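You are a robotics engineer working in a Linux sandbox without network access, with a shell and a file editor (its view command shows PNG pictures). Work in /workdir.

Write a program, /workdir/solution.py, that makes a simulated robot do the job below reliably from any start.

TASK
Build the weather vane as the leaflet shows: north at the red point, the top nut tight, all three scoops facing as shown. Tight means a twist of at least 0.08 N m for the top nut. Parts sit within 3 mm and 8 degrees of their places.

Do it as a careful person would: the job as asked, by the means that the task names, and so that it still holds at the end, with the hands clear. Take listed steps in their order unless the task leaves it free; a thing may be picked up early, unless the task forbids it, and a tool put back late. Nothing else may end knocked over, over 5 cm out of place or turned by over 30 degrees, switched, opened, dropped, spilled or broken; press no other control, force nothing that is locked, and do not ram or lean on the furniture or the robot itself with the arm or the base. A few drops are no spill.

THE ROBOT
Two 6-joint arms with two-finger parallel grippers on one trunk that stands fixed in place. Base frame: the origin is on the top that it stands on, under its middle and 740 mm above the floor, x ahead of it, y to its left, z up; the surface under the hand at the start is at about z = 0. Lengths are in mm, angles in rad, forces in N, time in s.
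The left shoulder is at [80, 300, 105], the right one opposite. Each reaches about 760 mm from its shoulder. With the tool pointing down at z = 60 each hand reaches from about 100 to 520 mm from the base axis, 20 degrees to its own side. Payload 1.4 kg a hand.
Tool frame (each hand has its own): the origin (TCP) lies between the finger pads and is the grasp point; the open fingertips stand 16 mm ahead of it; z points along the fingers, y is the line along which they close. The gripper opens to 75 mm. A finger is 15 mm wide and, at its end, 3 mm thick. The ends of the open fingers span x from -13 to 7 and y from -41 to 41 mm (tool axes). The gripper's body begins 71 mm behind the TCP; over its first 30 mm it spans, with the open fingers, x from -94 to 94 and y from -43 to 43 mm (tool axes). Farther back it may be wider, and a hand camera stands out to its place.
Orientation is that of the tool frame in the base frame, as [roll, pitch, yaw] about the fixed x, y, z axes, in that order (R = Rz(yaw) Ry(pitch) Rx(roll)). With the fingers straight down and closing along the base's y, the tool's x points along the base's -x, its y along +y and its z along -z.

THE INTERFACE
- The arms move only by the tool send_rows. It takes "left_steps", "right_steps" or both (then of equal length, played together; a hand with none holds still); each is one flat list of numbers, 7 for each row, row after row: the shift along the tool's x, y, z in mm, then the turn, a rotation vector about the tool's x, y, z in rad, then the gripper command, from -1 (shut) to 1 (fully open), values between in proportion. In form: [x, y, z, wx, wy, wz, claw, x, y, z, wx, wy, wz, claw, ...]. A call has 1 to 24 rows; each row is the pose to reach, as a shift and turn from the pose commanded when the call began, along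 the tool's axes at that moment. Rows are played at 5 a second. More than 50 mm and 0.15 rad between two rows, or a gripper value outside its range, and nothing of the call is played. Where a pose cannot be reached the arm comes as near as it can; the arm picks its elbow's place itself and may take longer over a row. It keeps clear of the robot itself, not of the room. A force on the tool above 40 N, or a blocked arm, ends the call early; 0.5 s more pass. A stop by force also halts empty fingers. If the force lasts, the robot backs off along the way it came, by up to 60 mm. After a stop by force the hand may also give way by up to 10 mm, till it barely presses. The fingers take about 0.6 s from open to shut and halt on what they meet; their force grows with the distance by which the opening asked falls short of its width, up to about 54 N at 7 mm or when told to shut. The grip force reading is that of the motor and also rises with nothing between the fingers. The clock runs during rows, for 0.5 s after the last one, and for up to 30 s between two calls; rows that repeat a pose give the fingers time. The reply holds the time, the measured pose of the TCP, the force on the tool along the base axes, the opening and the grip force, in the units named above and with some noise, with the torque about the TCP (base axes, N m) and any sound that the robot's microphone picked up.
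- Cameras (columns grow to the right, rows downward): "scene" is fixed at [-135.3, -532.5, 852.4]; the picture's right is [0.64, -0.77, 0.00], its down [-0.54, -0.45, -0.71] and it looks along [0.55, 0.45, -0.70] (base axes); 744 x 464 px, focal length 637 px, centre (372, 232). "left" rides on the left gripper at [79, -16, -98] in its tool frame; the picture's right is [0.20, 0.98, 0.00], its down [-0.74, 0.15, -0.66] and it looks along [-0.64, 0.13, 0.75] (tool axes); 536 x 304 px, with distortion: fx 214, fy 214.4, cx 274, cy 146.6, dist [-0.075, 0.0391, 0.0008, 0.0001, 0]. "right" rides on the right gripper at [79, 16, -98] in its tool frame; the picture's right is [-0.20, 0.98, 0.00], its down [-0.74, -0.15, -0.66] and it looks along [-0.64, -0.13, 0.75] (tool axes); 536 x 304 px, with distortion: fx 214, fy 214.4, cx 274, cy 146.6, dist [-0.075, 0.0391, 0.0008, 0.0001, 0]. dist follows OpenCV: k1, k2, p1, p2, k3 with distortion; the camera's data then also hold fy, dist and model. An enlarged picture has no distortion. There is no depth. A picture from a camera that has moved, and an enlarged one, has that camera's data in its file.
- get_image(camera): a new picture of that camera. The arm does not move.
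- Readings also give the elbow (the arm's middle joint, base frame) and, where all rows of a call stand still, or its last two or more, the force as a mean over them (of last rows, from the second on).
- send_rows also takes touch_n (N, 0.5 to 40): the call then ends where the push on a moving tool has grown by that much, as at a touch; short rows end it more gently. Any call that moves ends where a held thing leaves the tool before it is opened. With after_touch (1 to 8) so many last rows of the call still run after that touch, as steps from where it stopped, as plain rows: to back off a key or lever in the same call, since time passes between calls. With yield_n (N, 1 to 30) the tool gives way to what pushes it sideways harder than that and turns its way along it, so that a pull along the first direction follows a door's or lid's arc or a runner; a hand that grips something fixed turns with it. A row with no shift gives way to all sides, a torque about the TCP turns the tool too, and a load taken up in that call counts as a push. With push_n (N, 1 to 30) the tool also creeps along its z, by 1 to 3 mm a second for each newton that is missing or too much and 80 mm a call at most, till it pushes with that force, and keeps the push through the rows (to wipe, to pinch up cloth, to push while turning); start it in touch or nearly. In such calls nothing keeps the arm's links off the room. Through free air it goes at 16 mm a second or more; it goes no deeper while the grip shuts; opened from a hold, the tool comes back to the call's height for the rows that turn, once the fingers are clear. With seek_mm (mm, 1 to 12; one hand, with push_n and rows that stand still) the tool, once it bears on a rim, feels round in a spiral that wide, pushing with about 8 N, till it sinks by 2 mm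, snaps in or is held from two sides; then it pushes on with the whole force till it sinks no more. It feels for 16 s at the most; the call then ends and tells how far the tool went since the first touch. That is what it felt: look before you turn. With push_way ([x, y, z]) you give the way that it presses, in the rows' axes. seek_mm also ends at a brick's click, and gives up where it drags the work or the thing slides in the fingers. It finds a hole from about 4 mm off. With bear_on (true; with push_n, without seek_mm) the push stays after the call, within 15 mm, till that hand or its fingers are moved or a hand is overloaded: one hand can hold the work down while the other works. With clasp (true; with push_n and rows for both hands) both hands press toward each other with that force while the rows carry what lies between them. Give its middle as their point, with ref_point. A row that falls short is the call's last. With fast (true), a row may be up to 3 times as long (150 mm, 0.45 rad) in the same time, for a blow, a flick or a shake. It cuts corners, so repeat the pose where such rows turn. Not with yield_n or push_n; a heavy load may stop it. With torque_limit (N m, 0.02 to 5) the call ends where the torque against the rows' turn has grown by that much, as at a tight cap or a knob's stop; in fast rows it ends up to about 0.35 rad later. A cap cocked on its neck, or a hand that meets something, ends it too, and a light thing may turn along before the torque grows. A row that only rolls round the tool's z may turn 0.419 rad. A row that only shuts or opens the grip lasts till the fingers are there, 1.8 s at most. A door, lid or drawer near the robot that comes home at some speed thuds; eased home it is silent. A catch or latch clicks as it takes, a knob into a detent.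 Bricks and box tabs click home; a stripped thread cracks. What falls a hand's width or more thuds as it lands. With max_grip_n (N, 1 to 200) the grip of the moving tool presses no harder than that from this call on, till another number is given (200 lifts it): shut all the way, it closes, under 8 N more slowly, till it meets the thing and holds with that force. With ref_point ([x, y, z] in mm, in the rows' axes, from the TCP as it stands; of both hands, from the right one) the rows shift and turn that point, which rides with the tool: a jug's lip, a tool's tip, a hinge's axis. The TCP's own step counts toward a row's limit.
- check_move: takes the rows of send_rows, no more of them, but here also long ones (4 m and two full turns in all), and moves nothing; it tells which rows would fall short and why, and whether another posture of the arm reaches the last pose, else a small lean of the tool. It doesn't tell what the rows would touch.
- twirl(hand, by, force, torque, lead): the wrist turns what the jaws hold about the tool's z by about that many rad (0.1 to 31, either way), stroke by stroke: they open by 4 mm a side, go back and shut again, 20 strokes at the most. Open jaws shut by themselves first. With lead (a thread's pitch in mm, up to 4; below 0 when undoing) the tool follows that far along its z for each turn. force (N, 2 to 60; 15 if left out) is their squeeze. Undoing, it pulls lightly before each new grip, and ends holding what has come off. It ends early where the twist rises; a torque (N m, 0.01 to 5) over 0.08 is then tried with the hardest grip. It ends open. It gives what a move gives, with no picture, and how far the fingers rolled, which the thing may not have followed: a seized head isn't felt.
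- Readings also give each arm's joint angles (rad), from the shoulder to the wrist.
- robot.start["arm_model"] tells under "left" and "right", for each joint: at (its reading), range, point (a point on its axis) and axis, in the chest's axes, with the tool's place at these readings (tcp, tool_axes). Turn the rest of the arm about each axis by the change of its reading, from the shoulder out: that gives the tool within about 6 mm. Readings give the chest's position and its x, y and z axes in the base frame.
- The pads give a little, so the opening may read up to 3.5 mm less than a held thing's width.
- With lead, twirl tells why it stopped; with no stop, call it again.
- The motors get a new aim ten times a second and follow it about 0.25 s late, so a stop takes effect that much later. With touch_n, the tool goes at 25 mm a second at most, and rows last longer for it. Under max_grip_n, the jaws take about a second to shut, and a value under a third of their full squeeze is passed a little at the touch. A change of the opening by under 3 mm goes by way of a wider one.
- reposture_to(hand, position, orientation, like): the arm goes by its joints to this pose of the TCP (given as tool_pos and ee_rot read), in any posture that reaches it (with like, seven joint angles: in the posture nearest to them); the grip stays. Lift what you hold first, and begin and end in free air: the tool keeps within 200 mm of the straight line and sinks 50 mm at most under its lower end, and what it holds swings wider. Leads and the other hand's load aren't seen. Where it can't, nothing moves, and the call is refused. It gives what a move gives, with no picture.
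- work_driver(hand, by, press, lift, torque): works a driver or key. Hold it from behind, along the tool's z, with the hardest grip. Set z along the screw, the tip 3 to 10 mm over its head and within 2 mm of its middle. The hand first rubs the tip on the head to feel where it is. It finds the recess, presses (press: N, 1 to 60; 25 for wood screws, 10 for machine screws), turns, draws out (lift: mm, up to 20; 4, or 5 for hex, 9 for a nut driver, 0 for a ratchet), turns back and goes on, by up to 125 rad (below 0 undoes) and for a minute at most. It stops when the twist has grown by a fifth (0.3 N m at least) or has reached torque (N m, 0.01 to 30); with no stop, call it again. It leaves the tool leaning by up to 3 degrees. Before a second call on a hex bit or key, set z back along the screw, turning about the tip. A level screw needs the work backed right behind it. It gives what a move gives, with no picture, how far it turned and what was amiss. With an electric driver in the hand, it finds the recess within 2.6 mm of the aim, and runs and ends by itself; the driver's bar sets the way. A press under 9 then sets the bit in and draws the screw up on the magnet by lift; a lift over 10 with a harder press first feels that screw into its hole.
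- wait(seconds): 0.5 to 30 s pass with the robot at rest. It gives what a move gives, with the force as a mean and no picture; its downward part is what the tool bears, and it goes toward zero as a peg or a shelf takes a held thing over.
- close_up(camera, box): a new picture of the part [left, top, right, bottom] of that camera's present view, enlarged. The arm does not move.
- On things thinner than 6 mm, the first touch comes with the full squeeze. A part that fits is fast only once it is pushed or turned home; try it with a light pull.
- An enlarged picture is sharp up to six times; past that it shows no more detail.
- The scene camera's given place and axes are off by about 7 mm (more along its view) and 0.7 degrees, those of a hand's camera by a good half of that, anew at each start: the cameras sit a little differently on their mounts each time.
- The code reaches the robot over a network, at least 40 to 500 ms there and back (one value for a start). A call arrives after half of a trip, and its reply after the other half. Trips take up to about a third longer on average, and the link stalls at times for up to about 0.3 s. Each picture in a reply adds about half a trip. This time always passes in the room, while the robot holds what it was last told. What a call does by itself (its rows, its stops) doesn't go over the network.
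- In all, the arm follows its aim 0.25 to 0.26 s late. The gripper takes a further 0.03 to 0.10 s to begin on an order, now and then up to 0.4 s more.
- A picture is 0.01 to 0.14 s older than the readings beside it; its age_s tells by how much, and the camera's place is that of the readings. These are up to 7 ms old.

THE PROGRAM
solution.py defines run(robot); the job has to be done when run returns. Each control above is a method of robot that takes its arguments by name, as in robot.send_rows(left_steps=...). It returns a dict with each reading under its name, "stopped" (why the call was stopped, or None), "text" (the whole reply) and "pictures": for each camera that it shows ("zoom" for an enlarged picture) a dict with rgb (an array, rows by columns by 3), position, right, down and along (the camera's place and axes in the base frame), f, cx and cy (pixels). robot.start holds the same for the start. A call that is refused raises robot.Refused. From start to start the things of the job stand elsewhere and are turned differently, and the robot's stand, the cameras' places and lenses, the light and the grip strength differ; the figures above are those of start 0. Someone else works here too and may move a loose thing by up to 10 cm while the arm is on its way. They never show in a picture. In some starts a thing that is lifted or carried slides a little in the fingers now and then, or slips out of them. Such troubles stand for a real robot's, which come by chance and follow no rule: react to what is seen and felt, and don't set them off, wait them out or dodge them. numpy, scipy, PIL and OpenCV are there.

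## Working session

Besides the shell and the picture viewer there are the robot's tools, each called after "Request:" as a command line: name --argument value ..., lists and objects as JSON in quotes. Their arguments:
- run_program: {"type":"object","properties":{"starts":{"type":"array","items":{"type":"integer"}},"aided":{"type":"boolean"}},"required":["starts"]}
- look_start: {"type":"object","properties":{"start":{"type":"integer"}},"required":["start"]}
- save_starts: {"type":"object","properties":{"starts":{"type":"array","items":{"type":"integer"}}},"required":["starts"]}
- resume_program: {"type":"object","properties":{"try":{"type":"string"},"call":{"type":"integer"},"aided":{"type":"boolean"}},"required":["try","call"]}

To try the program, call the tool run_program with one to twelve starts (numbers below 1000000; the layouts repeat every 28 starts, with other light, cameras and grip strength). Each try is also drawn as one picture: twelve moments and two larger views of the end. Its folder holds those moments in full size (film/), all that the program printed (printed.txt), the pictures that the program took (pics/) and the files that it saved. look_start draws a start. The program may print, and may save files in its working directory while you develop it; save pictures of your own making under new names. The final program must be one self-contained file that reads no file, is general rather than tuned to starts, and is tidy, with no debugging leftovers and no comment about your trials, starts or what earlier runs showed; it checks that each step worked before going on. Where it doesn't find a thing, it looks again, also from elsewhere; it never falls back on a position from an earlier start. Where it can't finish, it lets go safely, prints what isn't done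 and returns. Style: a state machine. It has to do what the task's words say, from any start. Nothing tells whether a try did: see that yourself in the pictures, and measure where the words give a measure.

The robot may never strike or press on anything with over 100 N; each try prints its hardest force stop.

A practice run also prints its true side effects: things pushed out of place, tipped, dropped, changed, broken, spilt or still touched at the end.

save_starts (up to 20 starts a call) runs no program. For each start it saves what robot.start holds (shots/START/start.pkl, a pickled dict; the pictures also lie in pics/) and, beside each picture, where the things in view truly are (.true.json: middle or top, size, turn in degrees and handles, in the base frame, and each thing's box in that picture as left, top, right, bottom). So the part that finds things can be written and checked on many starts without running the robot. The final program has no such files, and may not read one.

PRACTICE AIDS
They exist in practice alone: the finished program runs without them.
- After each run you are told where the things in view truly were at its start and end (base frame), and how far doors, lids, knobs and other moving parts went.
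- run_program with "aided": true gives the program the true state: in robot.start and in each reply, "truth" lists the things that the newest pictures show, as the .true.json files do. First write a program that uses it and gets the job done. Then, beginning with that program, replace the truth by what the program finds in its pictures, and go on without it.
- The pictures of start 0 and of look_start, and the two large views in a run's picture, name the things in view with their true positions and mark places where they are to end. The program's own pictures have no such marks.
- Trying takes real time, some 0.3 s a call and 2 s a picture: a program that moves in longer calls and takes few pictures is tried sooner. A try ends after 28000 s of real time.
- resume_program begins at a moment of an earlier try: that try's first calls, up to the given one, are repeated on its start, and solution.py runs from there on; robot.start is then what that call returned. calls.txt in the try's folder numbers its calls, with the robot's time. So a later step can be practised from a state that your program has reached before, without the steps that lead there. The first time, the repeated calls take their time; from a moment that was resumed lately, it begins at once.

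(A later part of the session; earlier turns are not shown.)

View /workdir/tmp/p_start12.png

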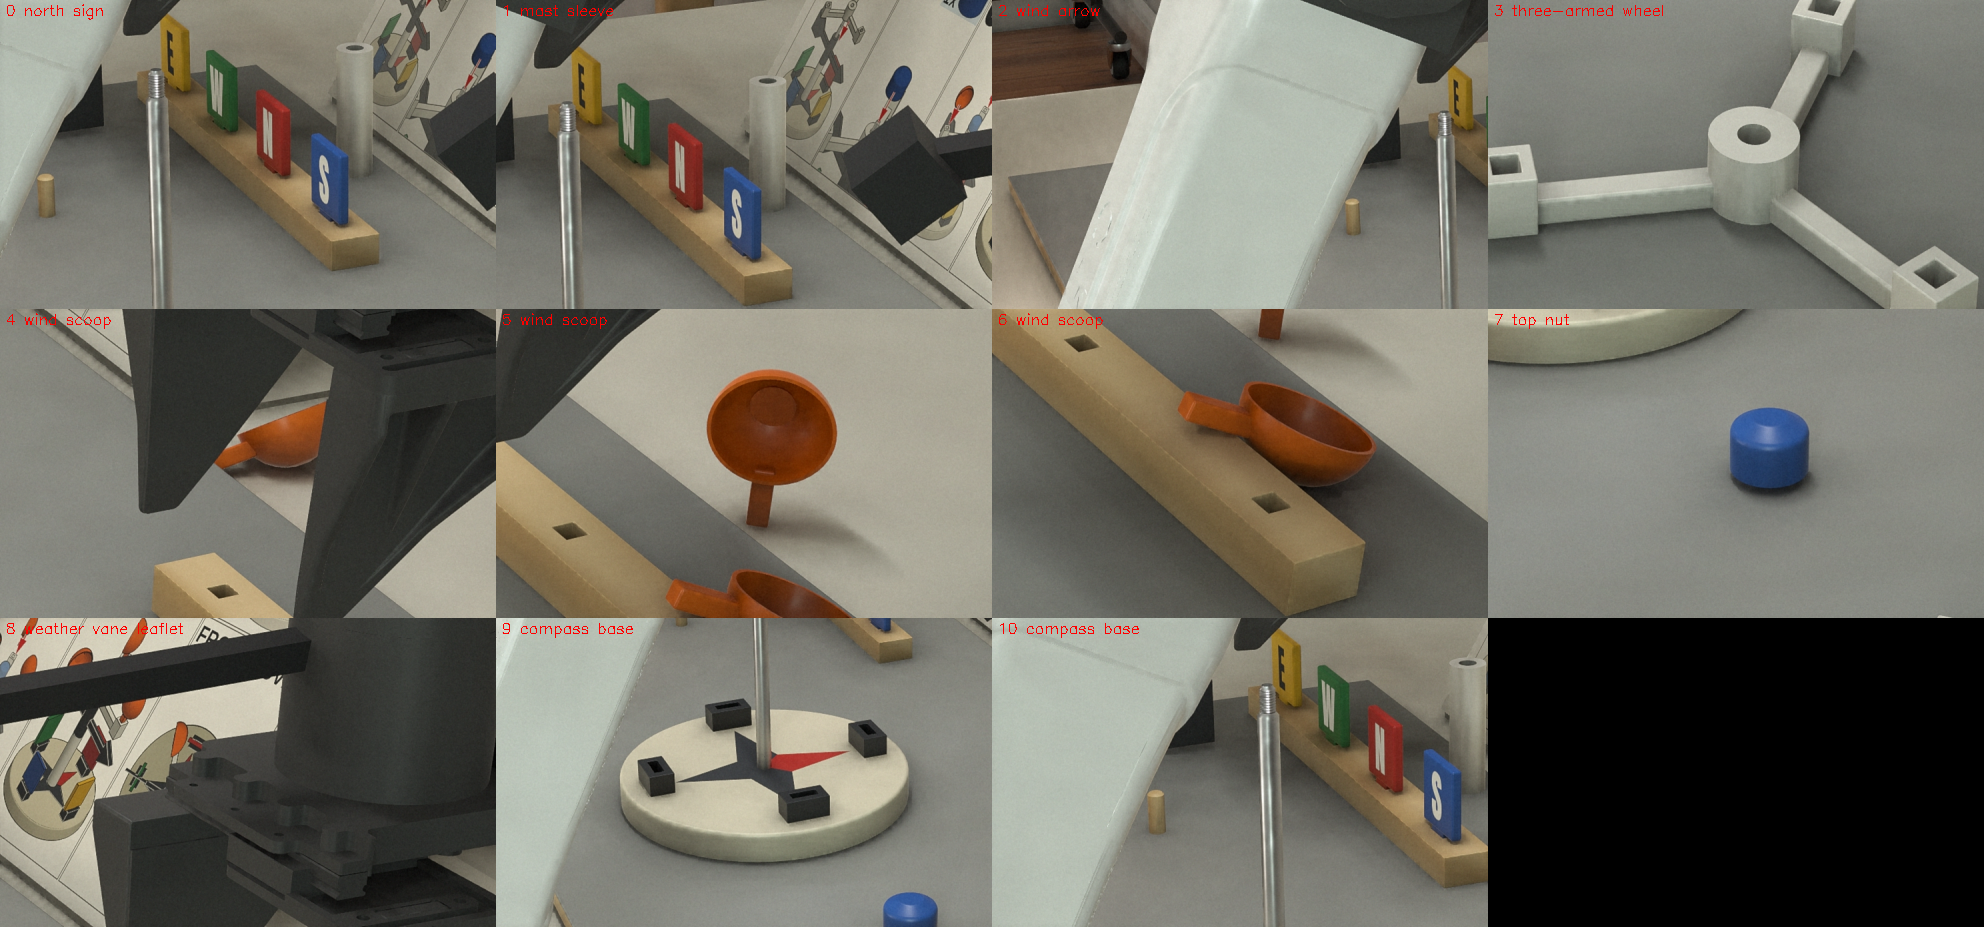

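View /workdir/tmp/p_start15.png

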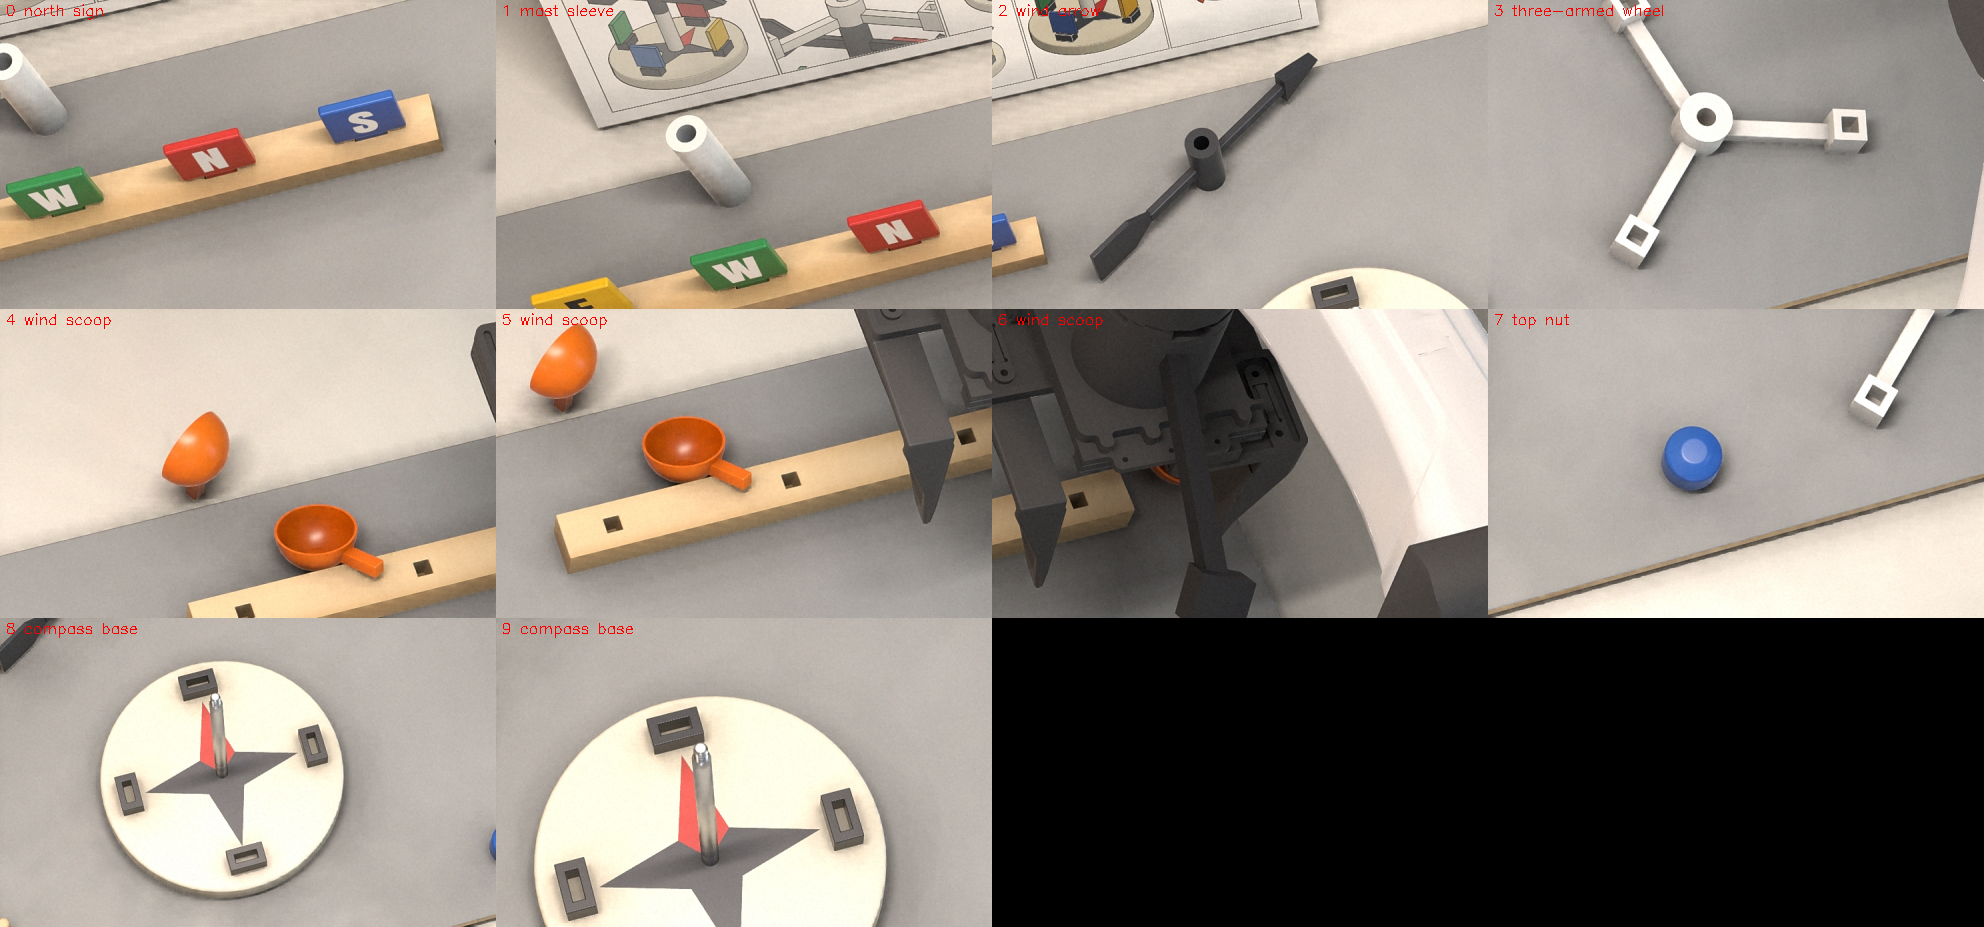

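```bash
cd /workdir; cat > src/a_geom.py <<'E'
"""Builds the weather vane of the leaflet with two arms.

Lengths are in mm and angles in rad. A pose is a 4 x 4 matrix.
"""
import itertools

import cv2
import numpy as np
from scipy.optimize import least_squares
from scipy.spatial import ConvexHull
from scipy.spatial.transform import Rotation

X, Y, Z = np.eye(3)
DEG = np.pi / 180


# ---------------------------------------------------------------- poses

def rot(vector):
    return cv2.Rodrigues(np.asarray(vector, float))[0]


def rotvec(matrix):
    return Rotation.from_matrix(matrix[:3, :3]).as_rotvec()


def pose(position=(0, 0, 0), turn=np.eye(3)):
    out = np.eye(4)
    out[:3, :3] = turn
    out[:3, 3] = position
    return out


def inv(T):
    return pose(-T[:3, :3].T @ T[:3, 3], T[:3, :3].T)


def apply(T, points):
    return np.asarray(points, float) @ T[:3, :3].T + T[:3, 3]


def unit(v):
    v = np.asarray(v, float)
    return v / np.maximum(np.linalg.norm(v, axis=-1, keepdims=True), 1e-9)


def norm(v):
    return float(np.linalg.norm(v))


def wrap(angle, period=2 * np.pi):
    return (angle + period / 2) % period - period / 2


def azimuth(v):
    return float(np.arctan2(v[1], v[0]))


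def angle_between(a, b):
    return float(np.arctan2(norm(np.cross(a, b)), np.dot(a, b)))


def swing(a, b):
    """The shortest rotation that takes direction a to direction b."""
    axis = np.cross(a, b)
    if norm(axis) < 1e-9:
        axis = np.cross(a, X if abs(a[0]) < 0.9 else Y)
    return rot(unit(axis) * angle_between(a, b))


def shifted(T, shift):
    return pose(T[:3, 3] + shift, T[:3, :3])


def nudged(T, step):
    """T shifted by step[:3] and turned about its own origin by step[3:], along the outer axes."""
    return pose(T[:3, 3] + step[:3], rot(step[3:]) @ T[:3, :3])


def difference(T, origin):
    """The step that nudges origin onto T."""
    return np.r_[T[:3, 3] - origin[:3, 3], rotvec(T[:3, :3] @ origin[:3, :3].T)]


def turned_about(T, point, vector):
    R = rot(vector)
    return pose(point + R @ (T[:3, 3] - point), R @ T[:3, :3])


def upright(position, yaw=0.0):
    return pose(position, rot(Z * yaw))


def stiffness(shift, turn):
    """Information matrix of a pose that is known to within these spreads."""
    return np.diag(1 / np.r_[np.ones(3) * shift, np.ones(3) * turn] ** 2)

E
cat > src/b_shape.py <<'E'

# ---------------------------------------------------------------- shapes

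def box(x, y, z):
    """Corners of a box; a number stands for a width about zero, a pair for two ends."""
    spans = [s if np.ndim(s) else (-s / 2, s / 2) for s in (x, y, z)]
    return np.array(list(itertools.product(*spans)), float)


def ring(radius, z, count=32):
    a = np.arange(count) * 2 * np.pi / count
    return np.c_[radius * np.cos(a), radius * np.sin(a), np.full(count, z)]


def lathe(profile, count=32):
    return np.vstack([ring(r, z, count) for r, z in profile])


def frame(width, depth, z, centre=(0, 0)):
    corners = np.array([[-1, -1], [1, -1], [1, 1], [-1, 1]]) * [width / 2, depth / 2] + centre
    return np.c_[corners, np.full(4, z)]


def spun(points, angle):
    return points @ rot(Z * angle).T


class Shape:
    """A rigid thing made of convex solids and of closed lines drawn on them.

    solids: (corners, tone); lines: (corners, normal, tone). A line runs anticlockwise about
    its normal, and its tone is that of the area that it encloses.
    """

    def __init__(self, solids, lines=(), spacing=1.5, crease=50 * DEG):
        self.planes, self.corners, rows = [], [], []

        def sample(a, b, n1, n2, outward, sharp, tone):
            count = max(1, round(norm(b - a) / spacing))
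            for t in (np.arange(count) + 0.5) / count:
                rows.append(np.r_[a + t * (b - a), (b - a) / count, n1, n2, outward, sharp, TONES.index(tone)])

        for corners, tone in solids:
            hull = ConvexHull(corners)
            self.planes.append(np.unique(hull.equations.round(6), axis=0))
            self.corners.append(corners[hull.vertices])
            normals = hull.equations[:, :3]
            for i, k in zip(*np.nonzero(hull.neighbors > np.arange(len(normals))[:, None])):
                n1, n2 = normals[i], normals[hull.neighbors[i, k]]
                if n1 @ n2 < 0.99999:
                    a, b = corners[np.delete(hull.simplices[i], k)]
                    sample(a, b, n1, n2, unit(n1 + n2), n1 @ n2 < np.cos(crease), tone)
        for corners, normal, tone in lines:
            for a, b in zip(corners, np.roll(corners, -1, 0)):
                sample(a, b, normal, normal, unit(np.cross(b - a, normal)), 2, tone)
        rows = np.array(rows)
        self.points, self.along, self.n1, self.n2, self.outward = np.split(rows[:, :15], 5, 1)
        self.sharp, self.tone = rows[:, 15].astype(int), rows[:, 16].astype(int)
        self.balls = [(c.mean(0), np.linalg.norm(c - c.mean(0), axis=1).max()) for c in self.corners]

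    def hides(self, eye, points, margin=0.0):
        """Which points lie behind the solids, grown by margin, as seen from eye."""
        hidden = np.zeros(len(points), bool)
        rays = points - eye
        length = np.linalg.norm(rays, axis=1)
        rays = rays / length[:, None]
        for planes, (centre, radius) in zip(self.planes, self.balls):
            near = ~hidden & (np.sum((centre - eye) ** 2) - (rays @ (centre - eye)) ** 2 < (radius + margin + 1) ** 2)
            if near.any():
                slope = rays[near] @ planes[:, :3].T
                slope[np.abs(slope) < 1e-9] = 1e-9
                at = (margin - planes[:, 3] - planes[:, :3] @ eye) / slope
                enter = np.where(slope < 0, at, 0).max(1)
                leave = np.where(slope > 0, at, np.inf).min(1)
                hidden[near] = (enter < leave) & (enter < length[near])
        return hidden

    def outline(self, eye):
        """Indices of the edge samples that face eye, and which of them part two tones."""
        rays = eye - self.points
        f1, f2 = np.sum(rays * self.n1, 1), np.sum(rays * self.n2, 1)
        rim = (f1 > 0) != (f2 > 0)
        square = np.minimum(f1, f2) > 0.12 * np.linalg.norm(rays, axis=1)
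        index = np.nonzero(rim | (square & (self.sharp > 0)))[0]
        return index, (rim | (self.sharp == 2))[index]


# How a tone stands out from what lies round it, as weights of log red, green and blue.
CONTRAST = {
    'any': (0, 0, 0),
    'dark': (-0.33, -0.33, -0.33),
    'light': (0.33, 0.33, 0.33),
    'orange': (0.5, 0, -0.5),
    'red': (0.6, -0.6, 0),
    'blue': (-0.6, 0, 0.6),
    'green': (-0.7, 0.7, 0),
    'yellow': (0.2, 0.3, -0.5),
    'wood': (0.9, 0, -0.9),
}
TONES = list(CONTRAST)
CONTRASTS = np.array(list(CONTRAST.values()), np.float32)

E
cat > src/d_fit.py <<'E'

# ---------------------------------------------------------------- pictures and fitting

class View:
    """A picture without distortion, the pose of its camera, and what may block the sight."""

    def __init__(self, picture):
        rgb = np.ascontiguousarray(picture['rgb'], np.uint8)
        self.f, self.centre = float(picture['f']), np.array([picture['cx'], picture['cy']], float) - 0.5
        if 'dist' in picture:
            given = np.array([[self.f, 0, self.centre[0]], [0, picture['fy'], self.centre[1]], [0, 0, 1]])
            ideal = np.array([[self.f, 0, self.centre[0]], [0, self.f, self.centre[1]], [0, 0, 1]])
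            rgb = cv2.undistort(rgb, given, np.asarray(picture['dist'], float), None, ideal)
        self.rgb = rgb
        self.size = np.array(rgb.shape[1::-1])
        self.log = np.log(cv2.GaussianBlur(rgb.astype(np.float32), (0, 0), 0.7) + 14)
        axes = np.c_[picture['right'], picture['down'], picture['along']]
        self.pose = pose(picture['position'], Rotation.from_matrix(axes).as_matrix())
        self.blockers = []

    @property
    def eye(self):
        return self.pose[:3, 3]

    def project(self, points):
        local = apply(inv(self.pose), points)
        return local[..., :2] / np.maximum(local[..., 2:], 1e-3) * self.f + self.centre

    def rays(self, pixels):
        flat = (np.asarray(pixels, float) - self.centre) / self.f
        return unit(np.concatenate([flat, np.ones_like(flat[..., :1])], -1)) @ self.pose[:3, :3].T

    def on_level(self, pixels, z):
        rays = self.rays(pixels)
        return self.eye + rays * (z - self.eye[2]) / np.minimum(rays[..., 2:], -1e-3)

    def sees(self, points, border=3):
        pixels = self.project(points)
        seen = np.all((pixels > border) & (pixels < self.size - 1 - border), 1)
        seen &= (points - self.eye) @ self.pose[:3, 2] > 20
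        for shape, T, margin in self.blockers:
            if seen.any():
                back = inv(T)
                seen[seen] = ~shape.hides(apply(back, self.eye), apply(back, points[seen]), margin)
        return seen

    def sample(self, image, pixels):
        pixels = pixels.astype(np.float32)
        return cv2.remap(image, pixels[..., 0], pixels[..., 1], cv2.INTER_LINEAR, borderMode=cv2.BORDER_REPLICATE)


class Trace:
    """The visible edges of a shape in one view, with the picture's edges across each of them."""

    def __init__(self, shape, T, view, reach, most=260):
        eye = apply(inv(T), view.eye)
        index, toned = shape.outline(eye)
        keep = view.sees(apply(T, shape.points[index]))
        index, toned = index[keep], toned[keep]
        lifted = shape.points[index] + 0.05 * shape.outward[index]
        keep = ~shape.hides(eye, lifted + 0.3 * unit(eye - lifted), -0.02)
        index, toned = index[keep], toned[keep]
        points = apply(T, shape.points[index])
        pixels = view.project(points)
        along = view.project(points + shape.along[index] @ T[:3, :3].T) - pixels
        total = np.cumsum(np.linalg.norm(along, axis=1))
        self.view, self.count = view, 0
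        if len(index) < 4 or total[-1] < 12:
            return
        marks = np.linspace(0, total[-1], int(min(most, total[-1] / 2.5)) + 1)[:-1] + 1
        pick = np.unique(np.searchsorted(total, marks))
        index, toned, points, pixels, along = index[pick], toned[pick], points[pick], pixels[pick], unit(along[pick])
        normal = along[:, ::-1] * [1, -1]
        out = view.project(points + 0.2 * shape.outward[index] @ T[:3, :3].T) - pixels
        normal *= np.where(np.sum(normal * out, 1) < 0, -1, 1)[:, None]
        self.count, self.index, self.local = len(index), index, shape.points[index]
        self.pixels, self.normal = pixels, normal
        self.weight = np.where(toned, 1.0, 0.5)
        self.scale = view.f / np.median((points - view.eye) @ view.pose[:3, 2])
        self.search(along, np.where(toned, shape.tone[index], 0), int(np.clip(reach * self.scale, 4, 70)))

    def search(self, along, tones, reach):
        steps = np.arange(-reach - 2, reach + 3)
        line = self.pixels[:, None] + steps[:, None] * self.normal[:, None]
        profile = sum(self.view.sample(self.view.log, line + k * along[:, None]) for k in (-1.5, 0, 1.5)) / 3
        fall = profile[:, :-2] - profile[:, 2:]
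        plain = np.sqrt(np.mean(fall ** 2, 2))
        signed = np.einsum('nkc,nc->nk', fall, CONTRASTS[tones])
        edge = np.where(tones[:, None] > 0, np.maximum(signed, 0), plain)
        left, middle, right = edge[:, :-2], edge[:, 1:-1], edge[:, 2:]
        peak = np.where((middle > left) & (middle >= right), middle, 0)
        best = np.argsort(-peak, 1)[:, :5]
        left, middle, right, peak = (np.take_along_axis(a, best, 1) for a in (left, middle, right, peak))
        self.offsets = best - reach + np.clip(0.5 * (left - right) / np.minimum(left - 2 * middle + right, -1e-6), -1, 1)
        floor = 0.03 + 1.5 * np.median(plain)
        self.strength = peak ** 2 / (peak ** 2 + floor ** 2) * (peak / (peak[:, :1] + 1e-6)) ** 0.3

    def residuals(self, T, blur):
        """Misfit of each sample in pixels, its weight, and its change with a nudge of T."""
        view = self.view
        points = apply(T, self.local)
        local = apply(inv(view.pose), points)
        flat = local[:, :2] / local[:, 2:]
        gaps = self.offsets - np.sum((flat * view.f + view.centre - self.pixels) * self.normal, 1)[:, None]
        likely = self.strength * np.exp(-0.5 * (gaps / blur) ** 2)
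        best = likely.argmax(1)[:, None]
        pull = np.c_[self.normal, -np.sum(self.normal * flat, 1)] * (view.f / local[:, 2:]) @ view.pose[:3, :3].T
        return (np.take_along_axis(gaps, best, 1)[:, 0], likely.max(1) * self.weight,
                np.c_[pull, np.cross(points - T[:3, 3], pull)])


class Fit:
    """A fitted pose, the share of its edges that the pictures bear out, and how well it is known."""

    def __init__(self, T, score=0.0, info=np.zeros((6, 6)), count=0):
        self.pose, self.score, self.info, self.count = T, score, info, count


def fit(shape, start, views, prior, reaches=(6, 3, 1.5), most=260, anchor=None):
    """Moves a shape from start until its edges lie on those in the views.

    prior is the information that holds it to anchor (start, if none is given); reaches are the
    distances in mm over which edges are sought, round by round.
    """
    T, anchor = start, start if anchor is None else anchor
    for reach in reaches:
        traces = [t for t in (Trace(shape, T, view, reach, most) for view in views) if t.count]
        if not traces:
            return Fit(start)
        for share in (0.6, 0.45, 0.3, 0.2):
            info, pull = np.zeros((6, 6)), np.zeros(6)
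            for trace in traces:
                blur = max(share * reach * trace.scale, 1.0)
                gap, weight, change = trace.residuals(T, blur)
                weight = weight / (blur ** 2 * max(1, trace.count / 40))
                info += (change.T * weight) @ change
                pull += change.T @ (weight * gap)
            T = nudged(T, np.linalg.solve(info + prior, pull - prior @ difference(T, anchor)))
    support = sum(t.residuals(T, max(1.0, 0.3 * t.scale))[1].sum() for t in traces)
    return Fit(T, support / sum(t.weight.sum() for t in traces), info, sum(t.count for t in traces))

E
cat > tmp/models0.py <<'E'
def m_base(p):
    top=p['h']
    solids=[(lathe([(80-p['bev'],0),(80,p['bev']),(80,top-p['bev']),(80-p['bev']*0.3,top-p['bev']*0.3),(80-p['bev'],top)],96),'any'),
      (lathe([(p['mr'],top),(p['mr'],p['sh']-1),(p['mr']-0.8,p['sh'])],20),'any'),
      (lathe([(p['tr'],p['sh']),(p['tr'],p['top']-1),(p['tr']-1,p['top'])],20),'any')]
    lines=[]
    for k in range(4):
        solids.append((spun(box((p['sr']-p['sw']/2,p['sr']+p['sw']/2),p['sl'],(top,top+p['sz'])),k*np.pi/2),'dark'))
        lines.append((spun(frame(p['hw'],p['hl'],top+p['sz'],(p['sr'],0)),k*np.pi/2),Z,'any'))
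    star=np.vstack([spun(np.array([[p['tip'],0,top],[p['in'],p['in'],top]]),k*np.pi/2) for k in range(4)])
    lines.append((star,Z,'dark'))
    return Shape(solids,lines,2.5)
P_base=dict(h=15,bev=2,mr=4,sh=146,tr=3,top=158,sr=62,sw=14,sl=24,sz=12,hw=6,hl=16,tip=50,**{'in':11})
def m_wheel(p):
    solids=[(lathe([(p['r'],0),(p['r'],p['h'])]),'any')];lines=[(ring(p['b'],p['h']),Z,'dark')]
    for k in range(3):
        a=k*2*np.pi/3
        solids.append((spun(box((p['r']-1,p['R']-p['s']/2+.5),p['aw'],(p['a0'],p['a1'])),a),'any'))
        solids.append((spun(box((p['R']-p['s']/2,p['R']+p['s']/2),p['s'],(p['s0'],p['s1'])),a),'any'))
        lines.append((spun(frame(p['q'],p['q'],p['s1'],(p['R'],0)),a),Z,'dark'))
    return Shape(solids,lines)
P_wheel=dict(r=12,h=20,b=4.3,R=70,s=15,aw=8,a0=4,a1=10,s0=0,s1=16,q=7.5)
def m_sleeve(p): return Shape([(lathe([(p['r'],0),(p['r'],p['h'])]),'any')],[(ring(p['b'],p['h']),Z,'dark')])
P_sleeve=dict(r=9,h=65,b=4.3)
def m_nut(p): return Shape([(lathe([(p['r']-p['c'],0),(p['r'],p['c']),(p['r'],p['z1']),(p['r2'],p['z2']),(p['r3'],p['h'])]),'blue')],[],1)
P_nut=dict(r=13,c=1,z1=17,r2=11.5,z2=19,r3=6,h=22)
def m_sign(p,tone='red'):
    c=p['c']
    plate=np.vstack([box(p['t'],p['w']-2*c,(p['z0']+c,p['h']-c)),box(p['t']-2*c,p['w'],(p['z0']+c,p['h']-c)),box(p['t']-2*c,p['w']-2*c,(p['z0'],p['h']))])
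    return Shape([(plate,tone),(box(p['tt'],p['tw'],(0,p['z0']+.5)),tone)])
P_sign=dict(t=5,w=34,z0=12,h=46,c=0.6,tt=5,tw=15)
def m_scoop(p):
    # origin at cup's centre, opening towards +x, stem down
    a=np.linspace(0,p['amax'],9)
    cup=lathe([(p['r']*np.cos(t),-p['r']*np.sin(t)) for t in a],40)@rot(Y*np.pi/2).T
    stem=box((p['sx']-p['s']/2,p['sx']+p['s']/2),p['s'],(-p['L'],-17))
    return Shape([(cup,'orange'),(stem,'orange')],[(ring(p['ri'],0,40)@rot(Y*np.pi/2).T,X,'any')],1.5)
P_scoop=dict(r=20,amax=1.3,sx=-4,s=7,L=38,ri=18.5)
def m_arrow(p):
    z=p['z']
    head=np.vstack([box((p['h0'],p['h0']),p['hw'],(z-p['hh'],z+p['hh'])),box((p['h1'],p['h1']),p['hw2'],(z-p['hh2'],z+p['hh2']))])
    tail=np.vstack([box((-p['t0'],-p['t0']),p['tw'],(z-p['th0'],z+p['th0'])),box((-p['t1'],-p['t1']),p['tw'],(z-p['th1'],z+p['th1'])),box((-p['t2'],-p['t2']),p['tw'],(z-p['th2'],z+p['th2']))])
    return Shape([(lathe([(p['r'],0),(p['r'],45)]),'dark'),(box((-p['t0']-1,p['h0']+1),p['sw'],(z-p['sh'],z+p['sh'])),'dark'),(head,'dark'),(tail,'dark')],[(ring(p['b'],45),Z,'dark')])
P_arrow=dict(r=9.5,b=4.3,z=22.5,sw=5,sh=4,h0=62,h1=88,hw=7,hh=12,hw2=5,hh2=.5,t0=48,t1=62,t2=90,tw=3,th0=4,th1=17,th2=17)
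E
cat > tmp/lib.py <<'E'
import pickle,glob,sys,json,time
for _f in ('src/a_geom.py','src/b_shape.py','src/d_fit.py','tmp/models0.py'): exec(open('/workdir/'+_f).read())
np.set_printoptions(precision=2,suppress=True,linewidth=170)
def draw(view,items,k=1,gamma=0.7):
    im=cv2.resize((255*(view.rgb/255.)**gamma).astype(np.uint8),None,fx=k,fy=k,interpolation=cv2.INTER_CUBIC)
    for sh,T,*c in items:
        t=Trace(sh,T,view,1,2000)
        if t.count:
            for p in t.pixels: cv2.circle(im,tuple(np.round(((p+.5)*k-.5)*16).astype(int)),10,c[0] if c else (0,255,0),-1,cv2.LINE_AA,4)
    return im
def mosaic(ims,n,f='tmp/a.png'):
    h=max(i.shape[0] for i in ims);w=max(i.shape[1] for i in ims)
    ims=[np.pad(i,((0,h-i.shape[0]),(0,w-i.shape[1]),(0,0))) for i in ims]
    while len(ims)%n: ims.append(ims[0]*0)
    cv2.imwrite(f,np.vstack([np.hstack(ims[i:i+n]) for i in range(0,len(ims),n)])[:,:,::-1])
E
cat > tmp/collect1.py <<'E'
E
python3 - <<'E'
exec(open('tmp/lib.py').read())
ims=[]
for s in (27,18):
    log=[x for x in pickle.load(open(f'runs/006_start{s}/parts.pkl','rb')) if x[1] is not None]
    ims+=[cv2.putText(cv2.resize(p['rgb'],(372,232),interpolation=cv2.INTER_AREA),f"{s}.{i} {t['name']}",(5,15),0,0.5,(255,0,0)) for i,(t,p) in enumerate(log)]
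mosaic(ims,5)
E
```

```text
(no output)
```

View /workdir/tmp/a.png

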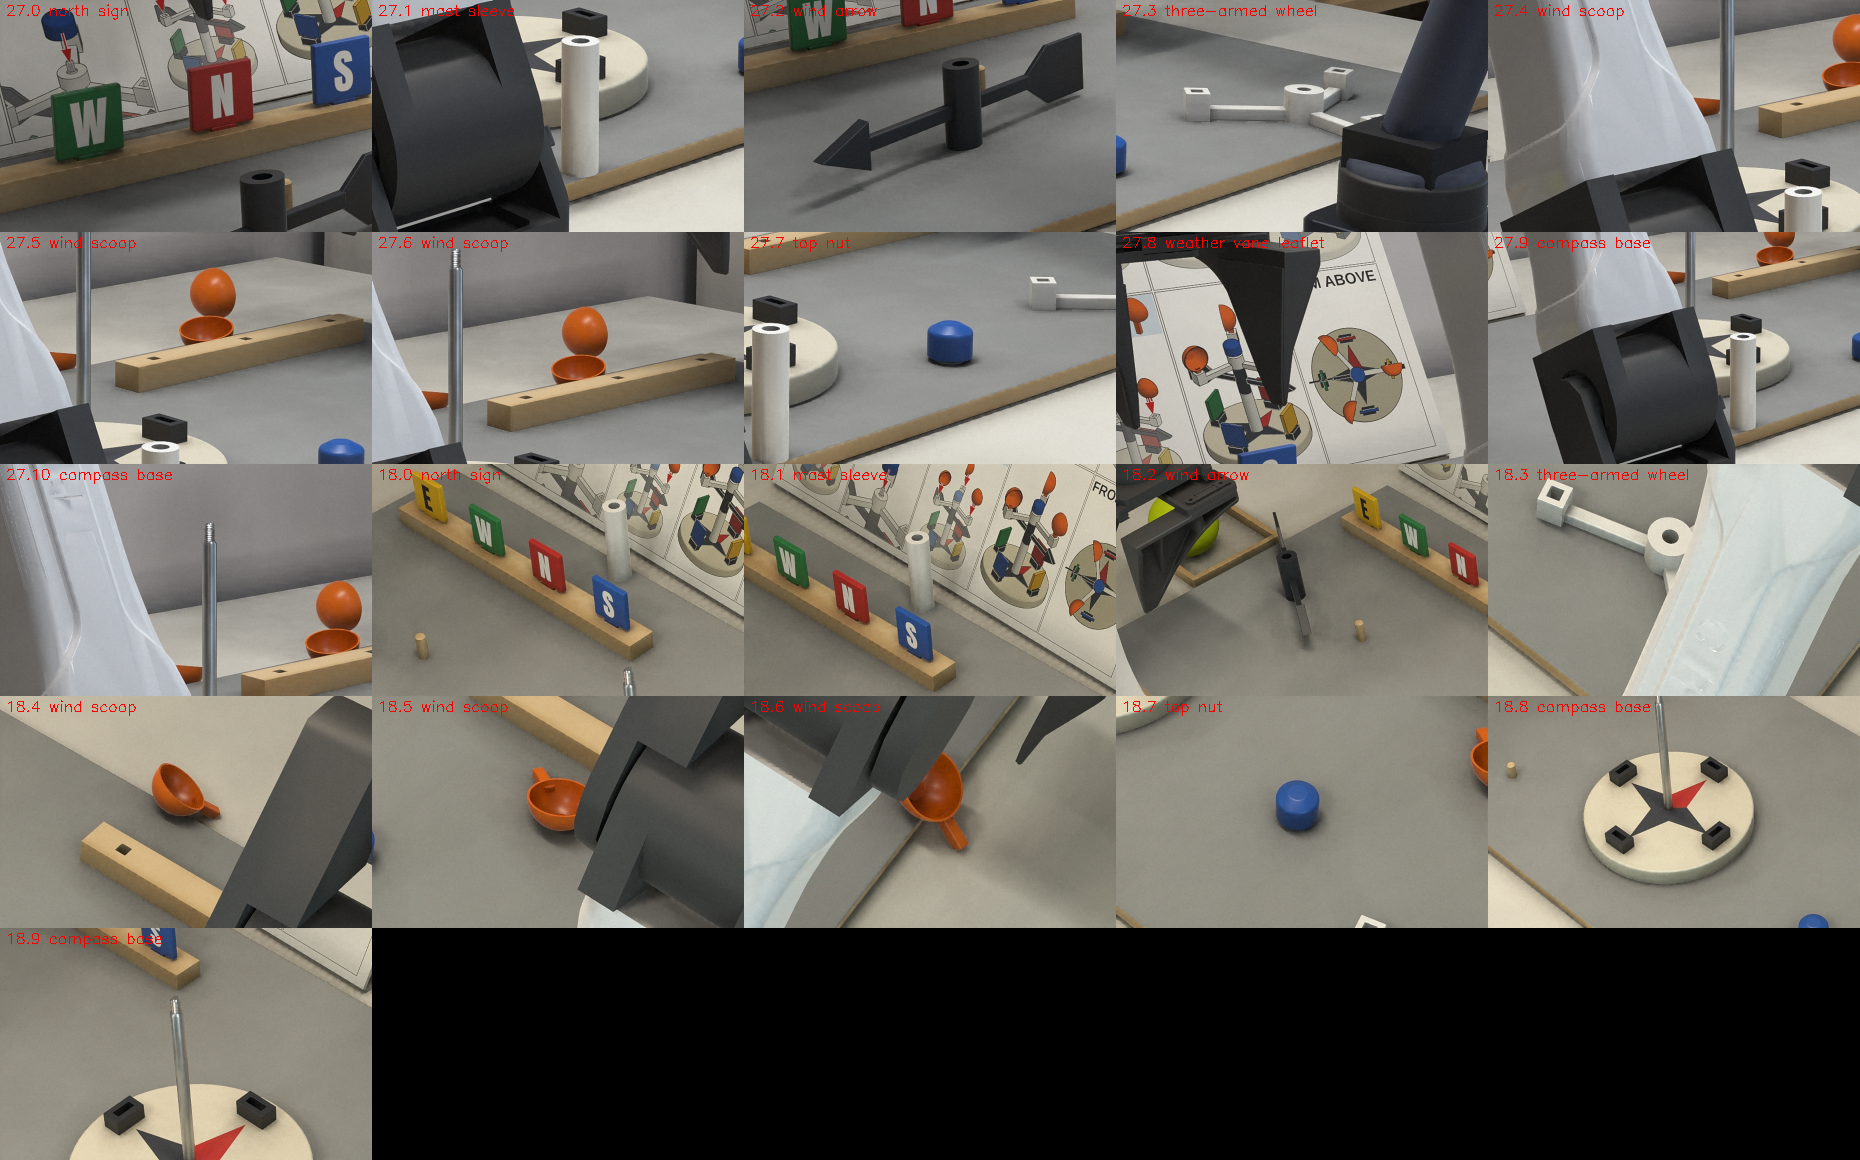

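```bash
cd /workdir; cat >> src/d_fit.py <<'E'

def slide(shape, starts, view, reach, keep=3, grain=1.2):
    """Slides each of the starting poses across the view, up to reach mm, and returns the best few."""
    middle = np.mean([apply(T, shape.points.mean(0)) for T in starts], 0)
    depth = (middle - view.eye) @ view.pose[:3, 2]
    if depth < 30:
        return []
    shrink = min(1.0, depth / view.f / grain)
    small = cv2.resize(view.log, None, fx=shrink, fy=shrink, interpolation=cv2.INTER_AREA)
    small = cv2.GaussianBlur(small, (0, 0), 0.8)
    gx, gy = (cv2.Sobel(small, cv2.CV_32F, *d, scale=0.25) for d in ((1, 0), (0, 1)))
    span = int(np.ceil(reach * view.f / depth * shrink))
    layers, found = {}, []

    def layer(tone, sector):
        if (tone, sector) not in layers:
            a = sector * np.pi / 8
            fall, across = -(gx * np.cos(a) + gy * np.sin(a)), gy * np.cos(a) - gx * np.sin(a)
            size = np.maximum(fall @ CONTRASTS[tone], 0) if tone else np.sqrt(np.mean(fall ** 2, 2))
            size = size ** 2 / (size ** 2 + 0.05 ** 2 + 2 * np.mean(across ** 2, 2))
            layers[tone, sector] = np.pad(size.astype(np.float32), span + 1, constant_values=0.15)
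        return layers[tone, sector]

    for T in starts:
        trace = Trace(shape, T, view, None, 140)
        if trace.count < 8:
            continue
        spots = np.round((trace.pixels + 0.5) * shrink - 0.5).astype(int) + 1
        sectors = np.round(np.arctan2(trace.normal[:, 1], trace.normal[:, 0]) * 8 / np.pi).astype(int)
        total = 0
        for (u, v), sector, tone, weight in zip(spots, sectors, trace.tones, trace.weight):
            total = total + weight * layer(tone, sector % (16 if tone else 8))[v:v + 2 * span + 1, u:u + 2 * span + 1]
        total = total / (trace.weight.sum() + 6)
        v, u = np.unravel_index(total.argmax(), total.shape)
        shift = view.pose[:3, :2] @ (np.array([u, v]) - span) * depth / view.f / shrink
        found.append(Fit(shifted(T, shift), float(total.max())))
    return sorted(found, key=lambda f: -f.score)[:keep]

E
python3 - <<'E'
s=open('/workdir/src/d_fit.py').read()
s=s.replace("""        self.search(along, np.where(toned, shape.tone[index], 0), int(np.clip(reach * self.scale, 4, 70)))

    def search(self, along, tones, reach):
""","""        self.tones = np.where(toned, shape.tone[index], 0)
        if reach:
            self.search(along, self.tones, int(np.clip(reach * self.scale, 4, 70)))

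    def search(self, along, tones, reach):
""")
open('/workdir/src/d_fit.py','w').write(s)
E
cat > tmp/dims.py <<'E'
exec(open('/workdir/tmp/lib.py').read())
L={s:[x for x in pickle.load(open(f'runs/006_start{s}/parts.pkl','rb')) if x[1] is not None] for s in (12,27,15,18)}
def starts(name,t):
    c=np.array(t['centre']);y=t['yaw']*DEG
    if name=='base': return [pose([c[0],c[1],11])]
    if name=='sign': return [pose([c[0],c[1],15])]
    if name in('nut','sleeve'): return [pose([c[0],c[1],11])]
    if name=='wheel': return [upright([c[0],c[1],11],a) for a in np.arange(0,120,3)*DEG]
    if name=='arrow': return [upright([c[0],c[1],11],y+a) for a in (0,np.pi)]
    if name=='scoop':
        out=[]
        for a in np.arange(0,360,10)*DEG:
            R=rot(Z*a)@rot(-Y*t['tilt']*DEG); out.append(pose(c-R@[-10,0,-9],R))
        return out
SETS=dict(base=[(12,9),(12,10),(15,8),(15,9),(18,8),(18,9),(27,10)],sign=[(12,0),(15,0),(27,0),(18,0)],nut=[(12,7),(15,7),(27,7),(18,7)],sleeve=[(12,1),(15,1),(27,1),(18,1)],
 wheel=[(12,3),(15,3),(27,3),(18,3)],arrow=[(15,2),(27,2),(18,2)],scoop=[(12,5),(12,6),(15,4),(15,5),(18,4),(18,6)])
def run(name,P,free,rounds=(1.0,0.5,0.25,0.12)):
    mk=globals()['m_'+name];sh=mk(P);obs=[]
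    for s,i in SETS[name]:
        t,p=L[s][i];v=View(p)
        c=slide(sh,starts(name,t),v,28,3)
        pr=stiffness(8,0.15 if name=='scoop' else [0.012,0.012,0.03])
        f=max((fit(sh,x.pose,[v],pr) for x in c),key=lambda f:f.score);obs.append([v,f.pose,pr,f.pose])
    def cost(P,step,upd=False):
        sh=mk(P);tot=0
        for o in obs:
            tr=Trace(sh,o[1],o[0],2.5,900);T=o[1]
            if not tr.count: continue
            b=max(0.8,step*tr.scale*0.7)
            for k in range(3):
                g,w,J=tr.residuals(T,b);w2=w/b**2/5
                T=nudged(T,np.linalg.solve((J.T*w2)@J+o[2],J.T@(w2*g)-o[2]@difference(T,o[3])))
            tot+=tr.residuals(T,b)[1].sum()/tr.weight.sum()
            if upd:o[1]=T
        return tot/len(obs)
    for step in rounds:
      for rep in range(2):
        for k in free:
            best=cost(P,step,True)
            for sg in(1,-1):
                moved=False
                while True:
                    Q=dict(P);Q[k]+=sg*step*(0.1 if k=='amax' else 1)
                    if k in('c','bev','hh2','hw2') and Q[k]<0.1: break
                    c=cost(Q,step)
                    if c>best+1e-4: best,P,moved=c,Q,True
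                    else: break
                if moved: break
    print(name,round(best,3),{k:round(v,2) for k,v in P.items()})
    sh=mk(P);ims=[]
    for v,T,*_ in obs:
        im=draw(v,[(sh,T)],1.3);px=v.project(apply(T,sh.points))*1.3
        lo=np.maximum(px.min(0)-15,0).astype(int);hi=(px.max(0)+15).astype(int);ims.append(im[lo[1]:hi[1],lo[0]:hi[0]])
    return P,ims
E
python3 - <<'E'
exec(open('/workdir/tmp/dims.py').read())
t=time.time()
ims=[]
ims+=run('sign',P_sign,['z0','tw','c','t','tt'])[1]
ims+=run('nut',P_nut,['c','z1','r2','z2','r3'])[1]
ims+=run('sleeve',P_sleeve,['b','r'])[1]
ims+=run('scoop',P_scoop,['amax','sx','s','L','ri'])[1]
mosaic([cv2.resize(i,None,fx=300/max(i.shape),fy=300/max(i.shape),interpolation=cv2.INTER_AREA) for i in ims],6);print(time.time()-t)
E
```

```text
sign 0.621 {'t': 4.5, 'w': 34, 'z0': 12.25, 'h': 46, 'c': 0.6, 'tt': 5.24, 'tw': 10.75}
nut 0.639 {'r': 13, 'c': 2.25, 'z1': 17.5, 'r2': 11.5, 'z2': 19, 'r3': 5.5, 'h': 22}
sleeve 0.627 {'r': 9.12, 'h': 65, 'b': 4.3}
scoop 0.545 {'r': 20, 'amax': 1.49, 'sx': -4.37, 's': 6.5, 'L': 35.0, 'ri': 20.0}
14.275893449783325
```

View /workdir/tmp/a.png

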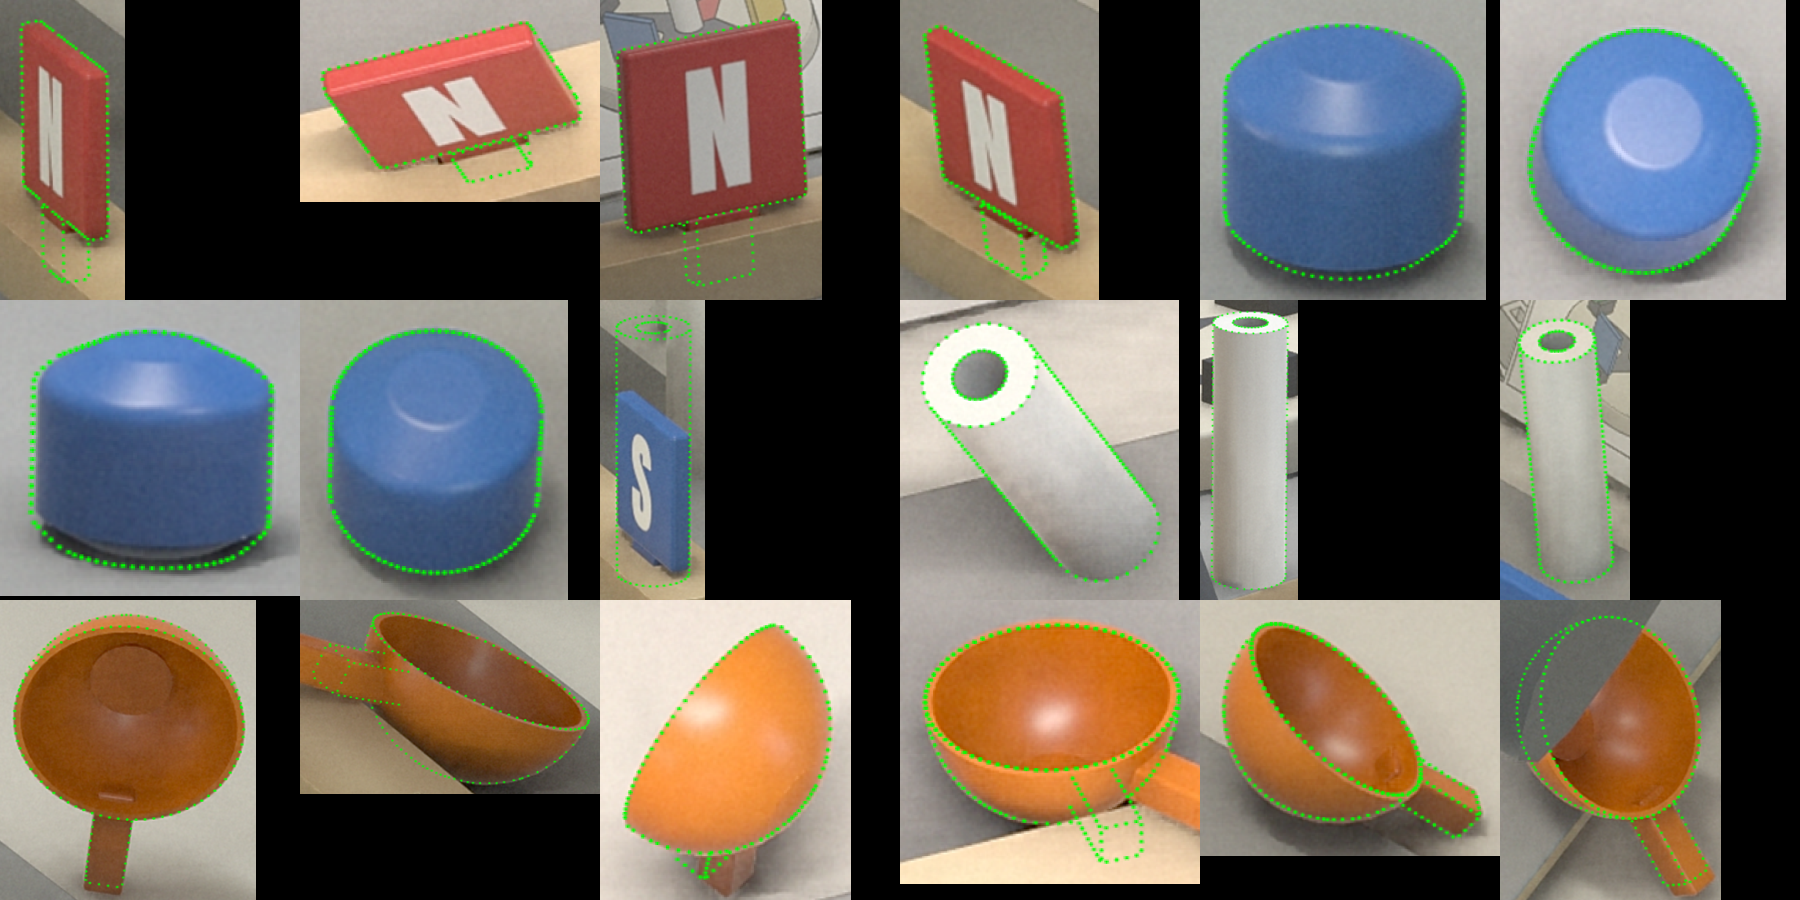

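```bash
cd /workdir; python3 - <<'E'
exec(open('/workdir/tmp/dims.py').read())
t=time.time()
ims=[]
P_scoop.update(sx=-8,amax=1.45)
ims+=run('scoop',P_scoop,['sx','s','L'])[1]
ims+=run('wheel',P_wheel,['r','b','R','s','aw','a0','a1','s0','s1','q'],(2,1,.5,.25,.12))[1]
ims+=run('arrow',P_arrow,list(P_arrow),(2,1,.5,.25))[1]
ims+=run('base',P_base,[k for k in P_base if k!='top'],(1,.5,.25))[1]
mosaic([cv2.resize(i,None,fx=min(390/i.shape[1],330/i.shape[0]),fy=min(390/i.shape[1],330/i.shape[0]),interpolation=cv2.INTER_AREA) for i in ims],5);print(time.time()-t)
E
```

```text
scoop 0.539 {'r': 20, 'amax': 1.45, 'sx': -7.13, 's': 6.37, 'L': 37.75, 'ri': 18.5}
wheel 0.647 {'r': 12, 'h': 20, 'b': 4.3, 'R': 65.5, 's': 14.75, 'aw': 8, 'a0': 0.75, 'a1': 7.5, 's0': 0.37, 's1': 17.75, 'q': 7.5}
arrow 0.723 {'r': 9.5, 'b': 4.3, 'z': 20.5, 'sw': 4.5, 'sh': 3.75, 'h0': 63.25, 'h1': 90.25, 'hw': 8.5, 'hh': 12.5, 'hw2': 7.5, 'hh2': 0.25, 't0': 45, 't1': 60.75, 't2': 88.5, 'tw': 3, 'th0': 3.25, 'th1': 17, 'th2': 17}
base 0.715 {'h': 17.5, 'bev': 2.0, 'mr': 4, 'sh': 146.75, 'tr': 1, 'top': 158, 'sr': 62, 'sw': 13.75, 'sl': 23.5, 'sz': 11.5, 'hw': 5.25, 'hl': 14.75, 'tip': 51.75, 'in': 11.75}
54.49209976196289
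```

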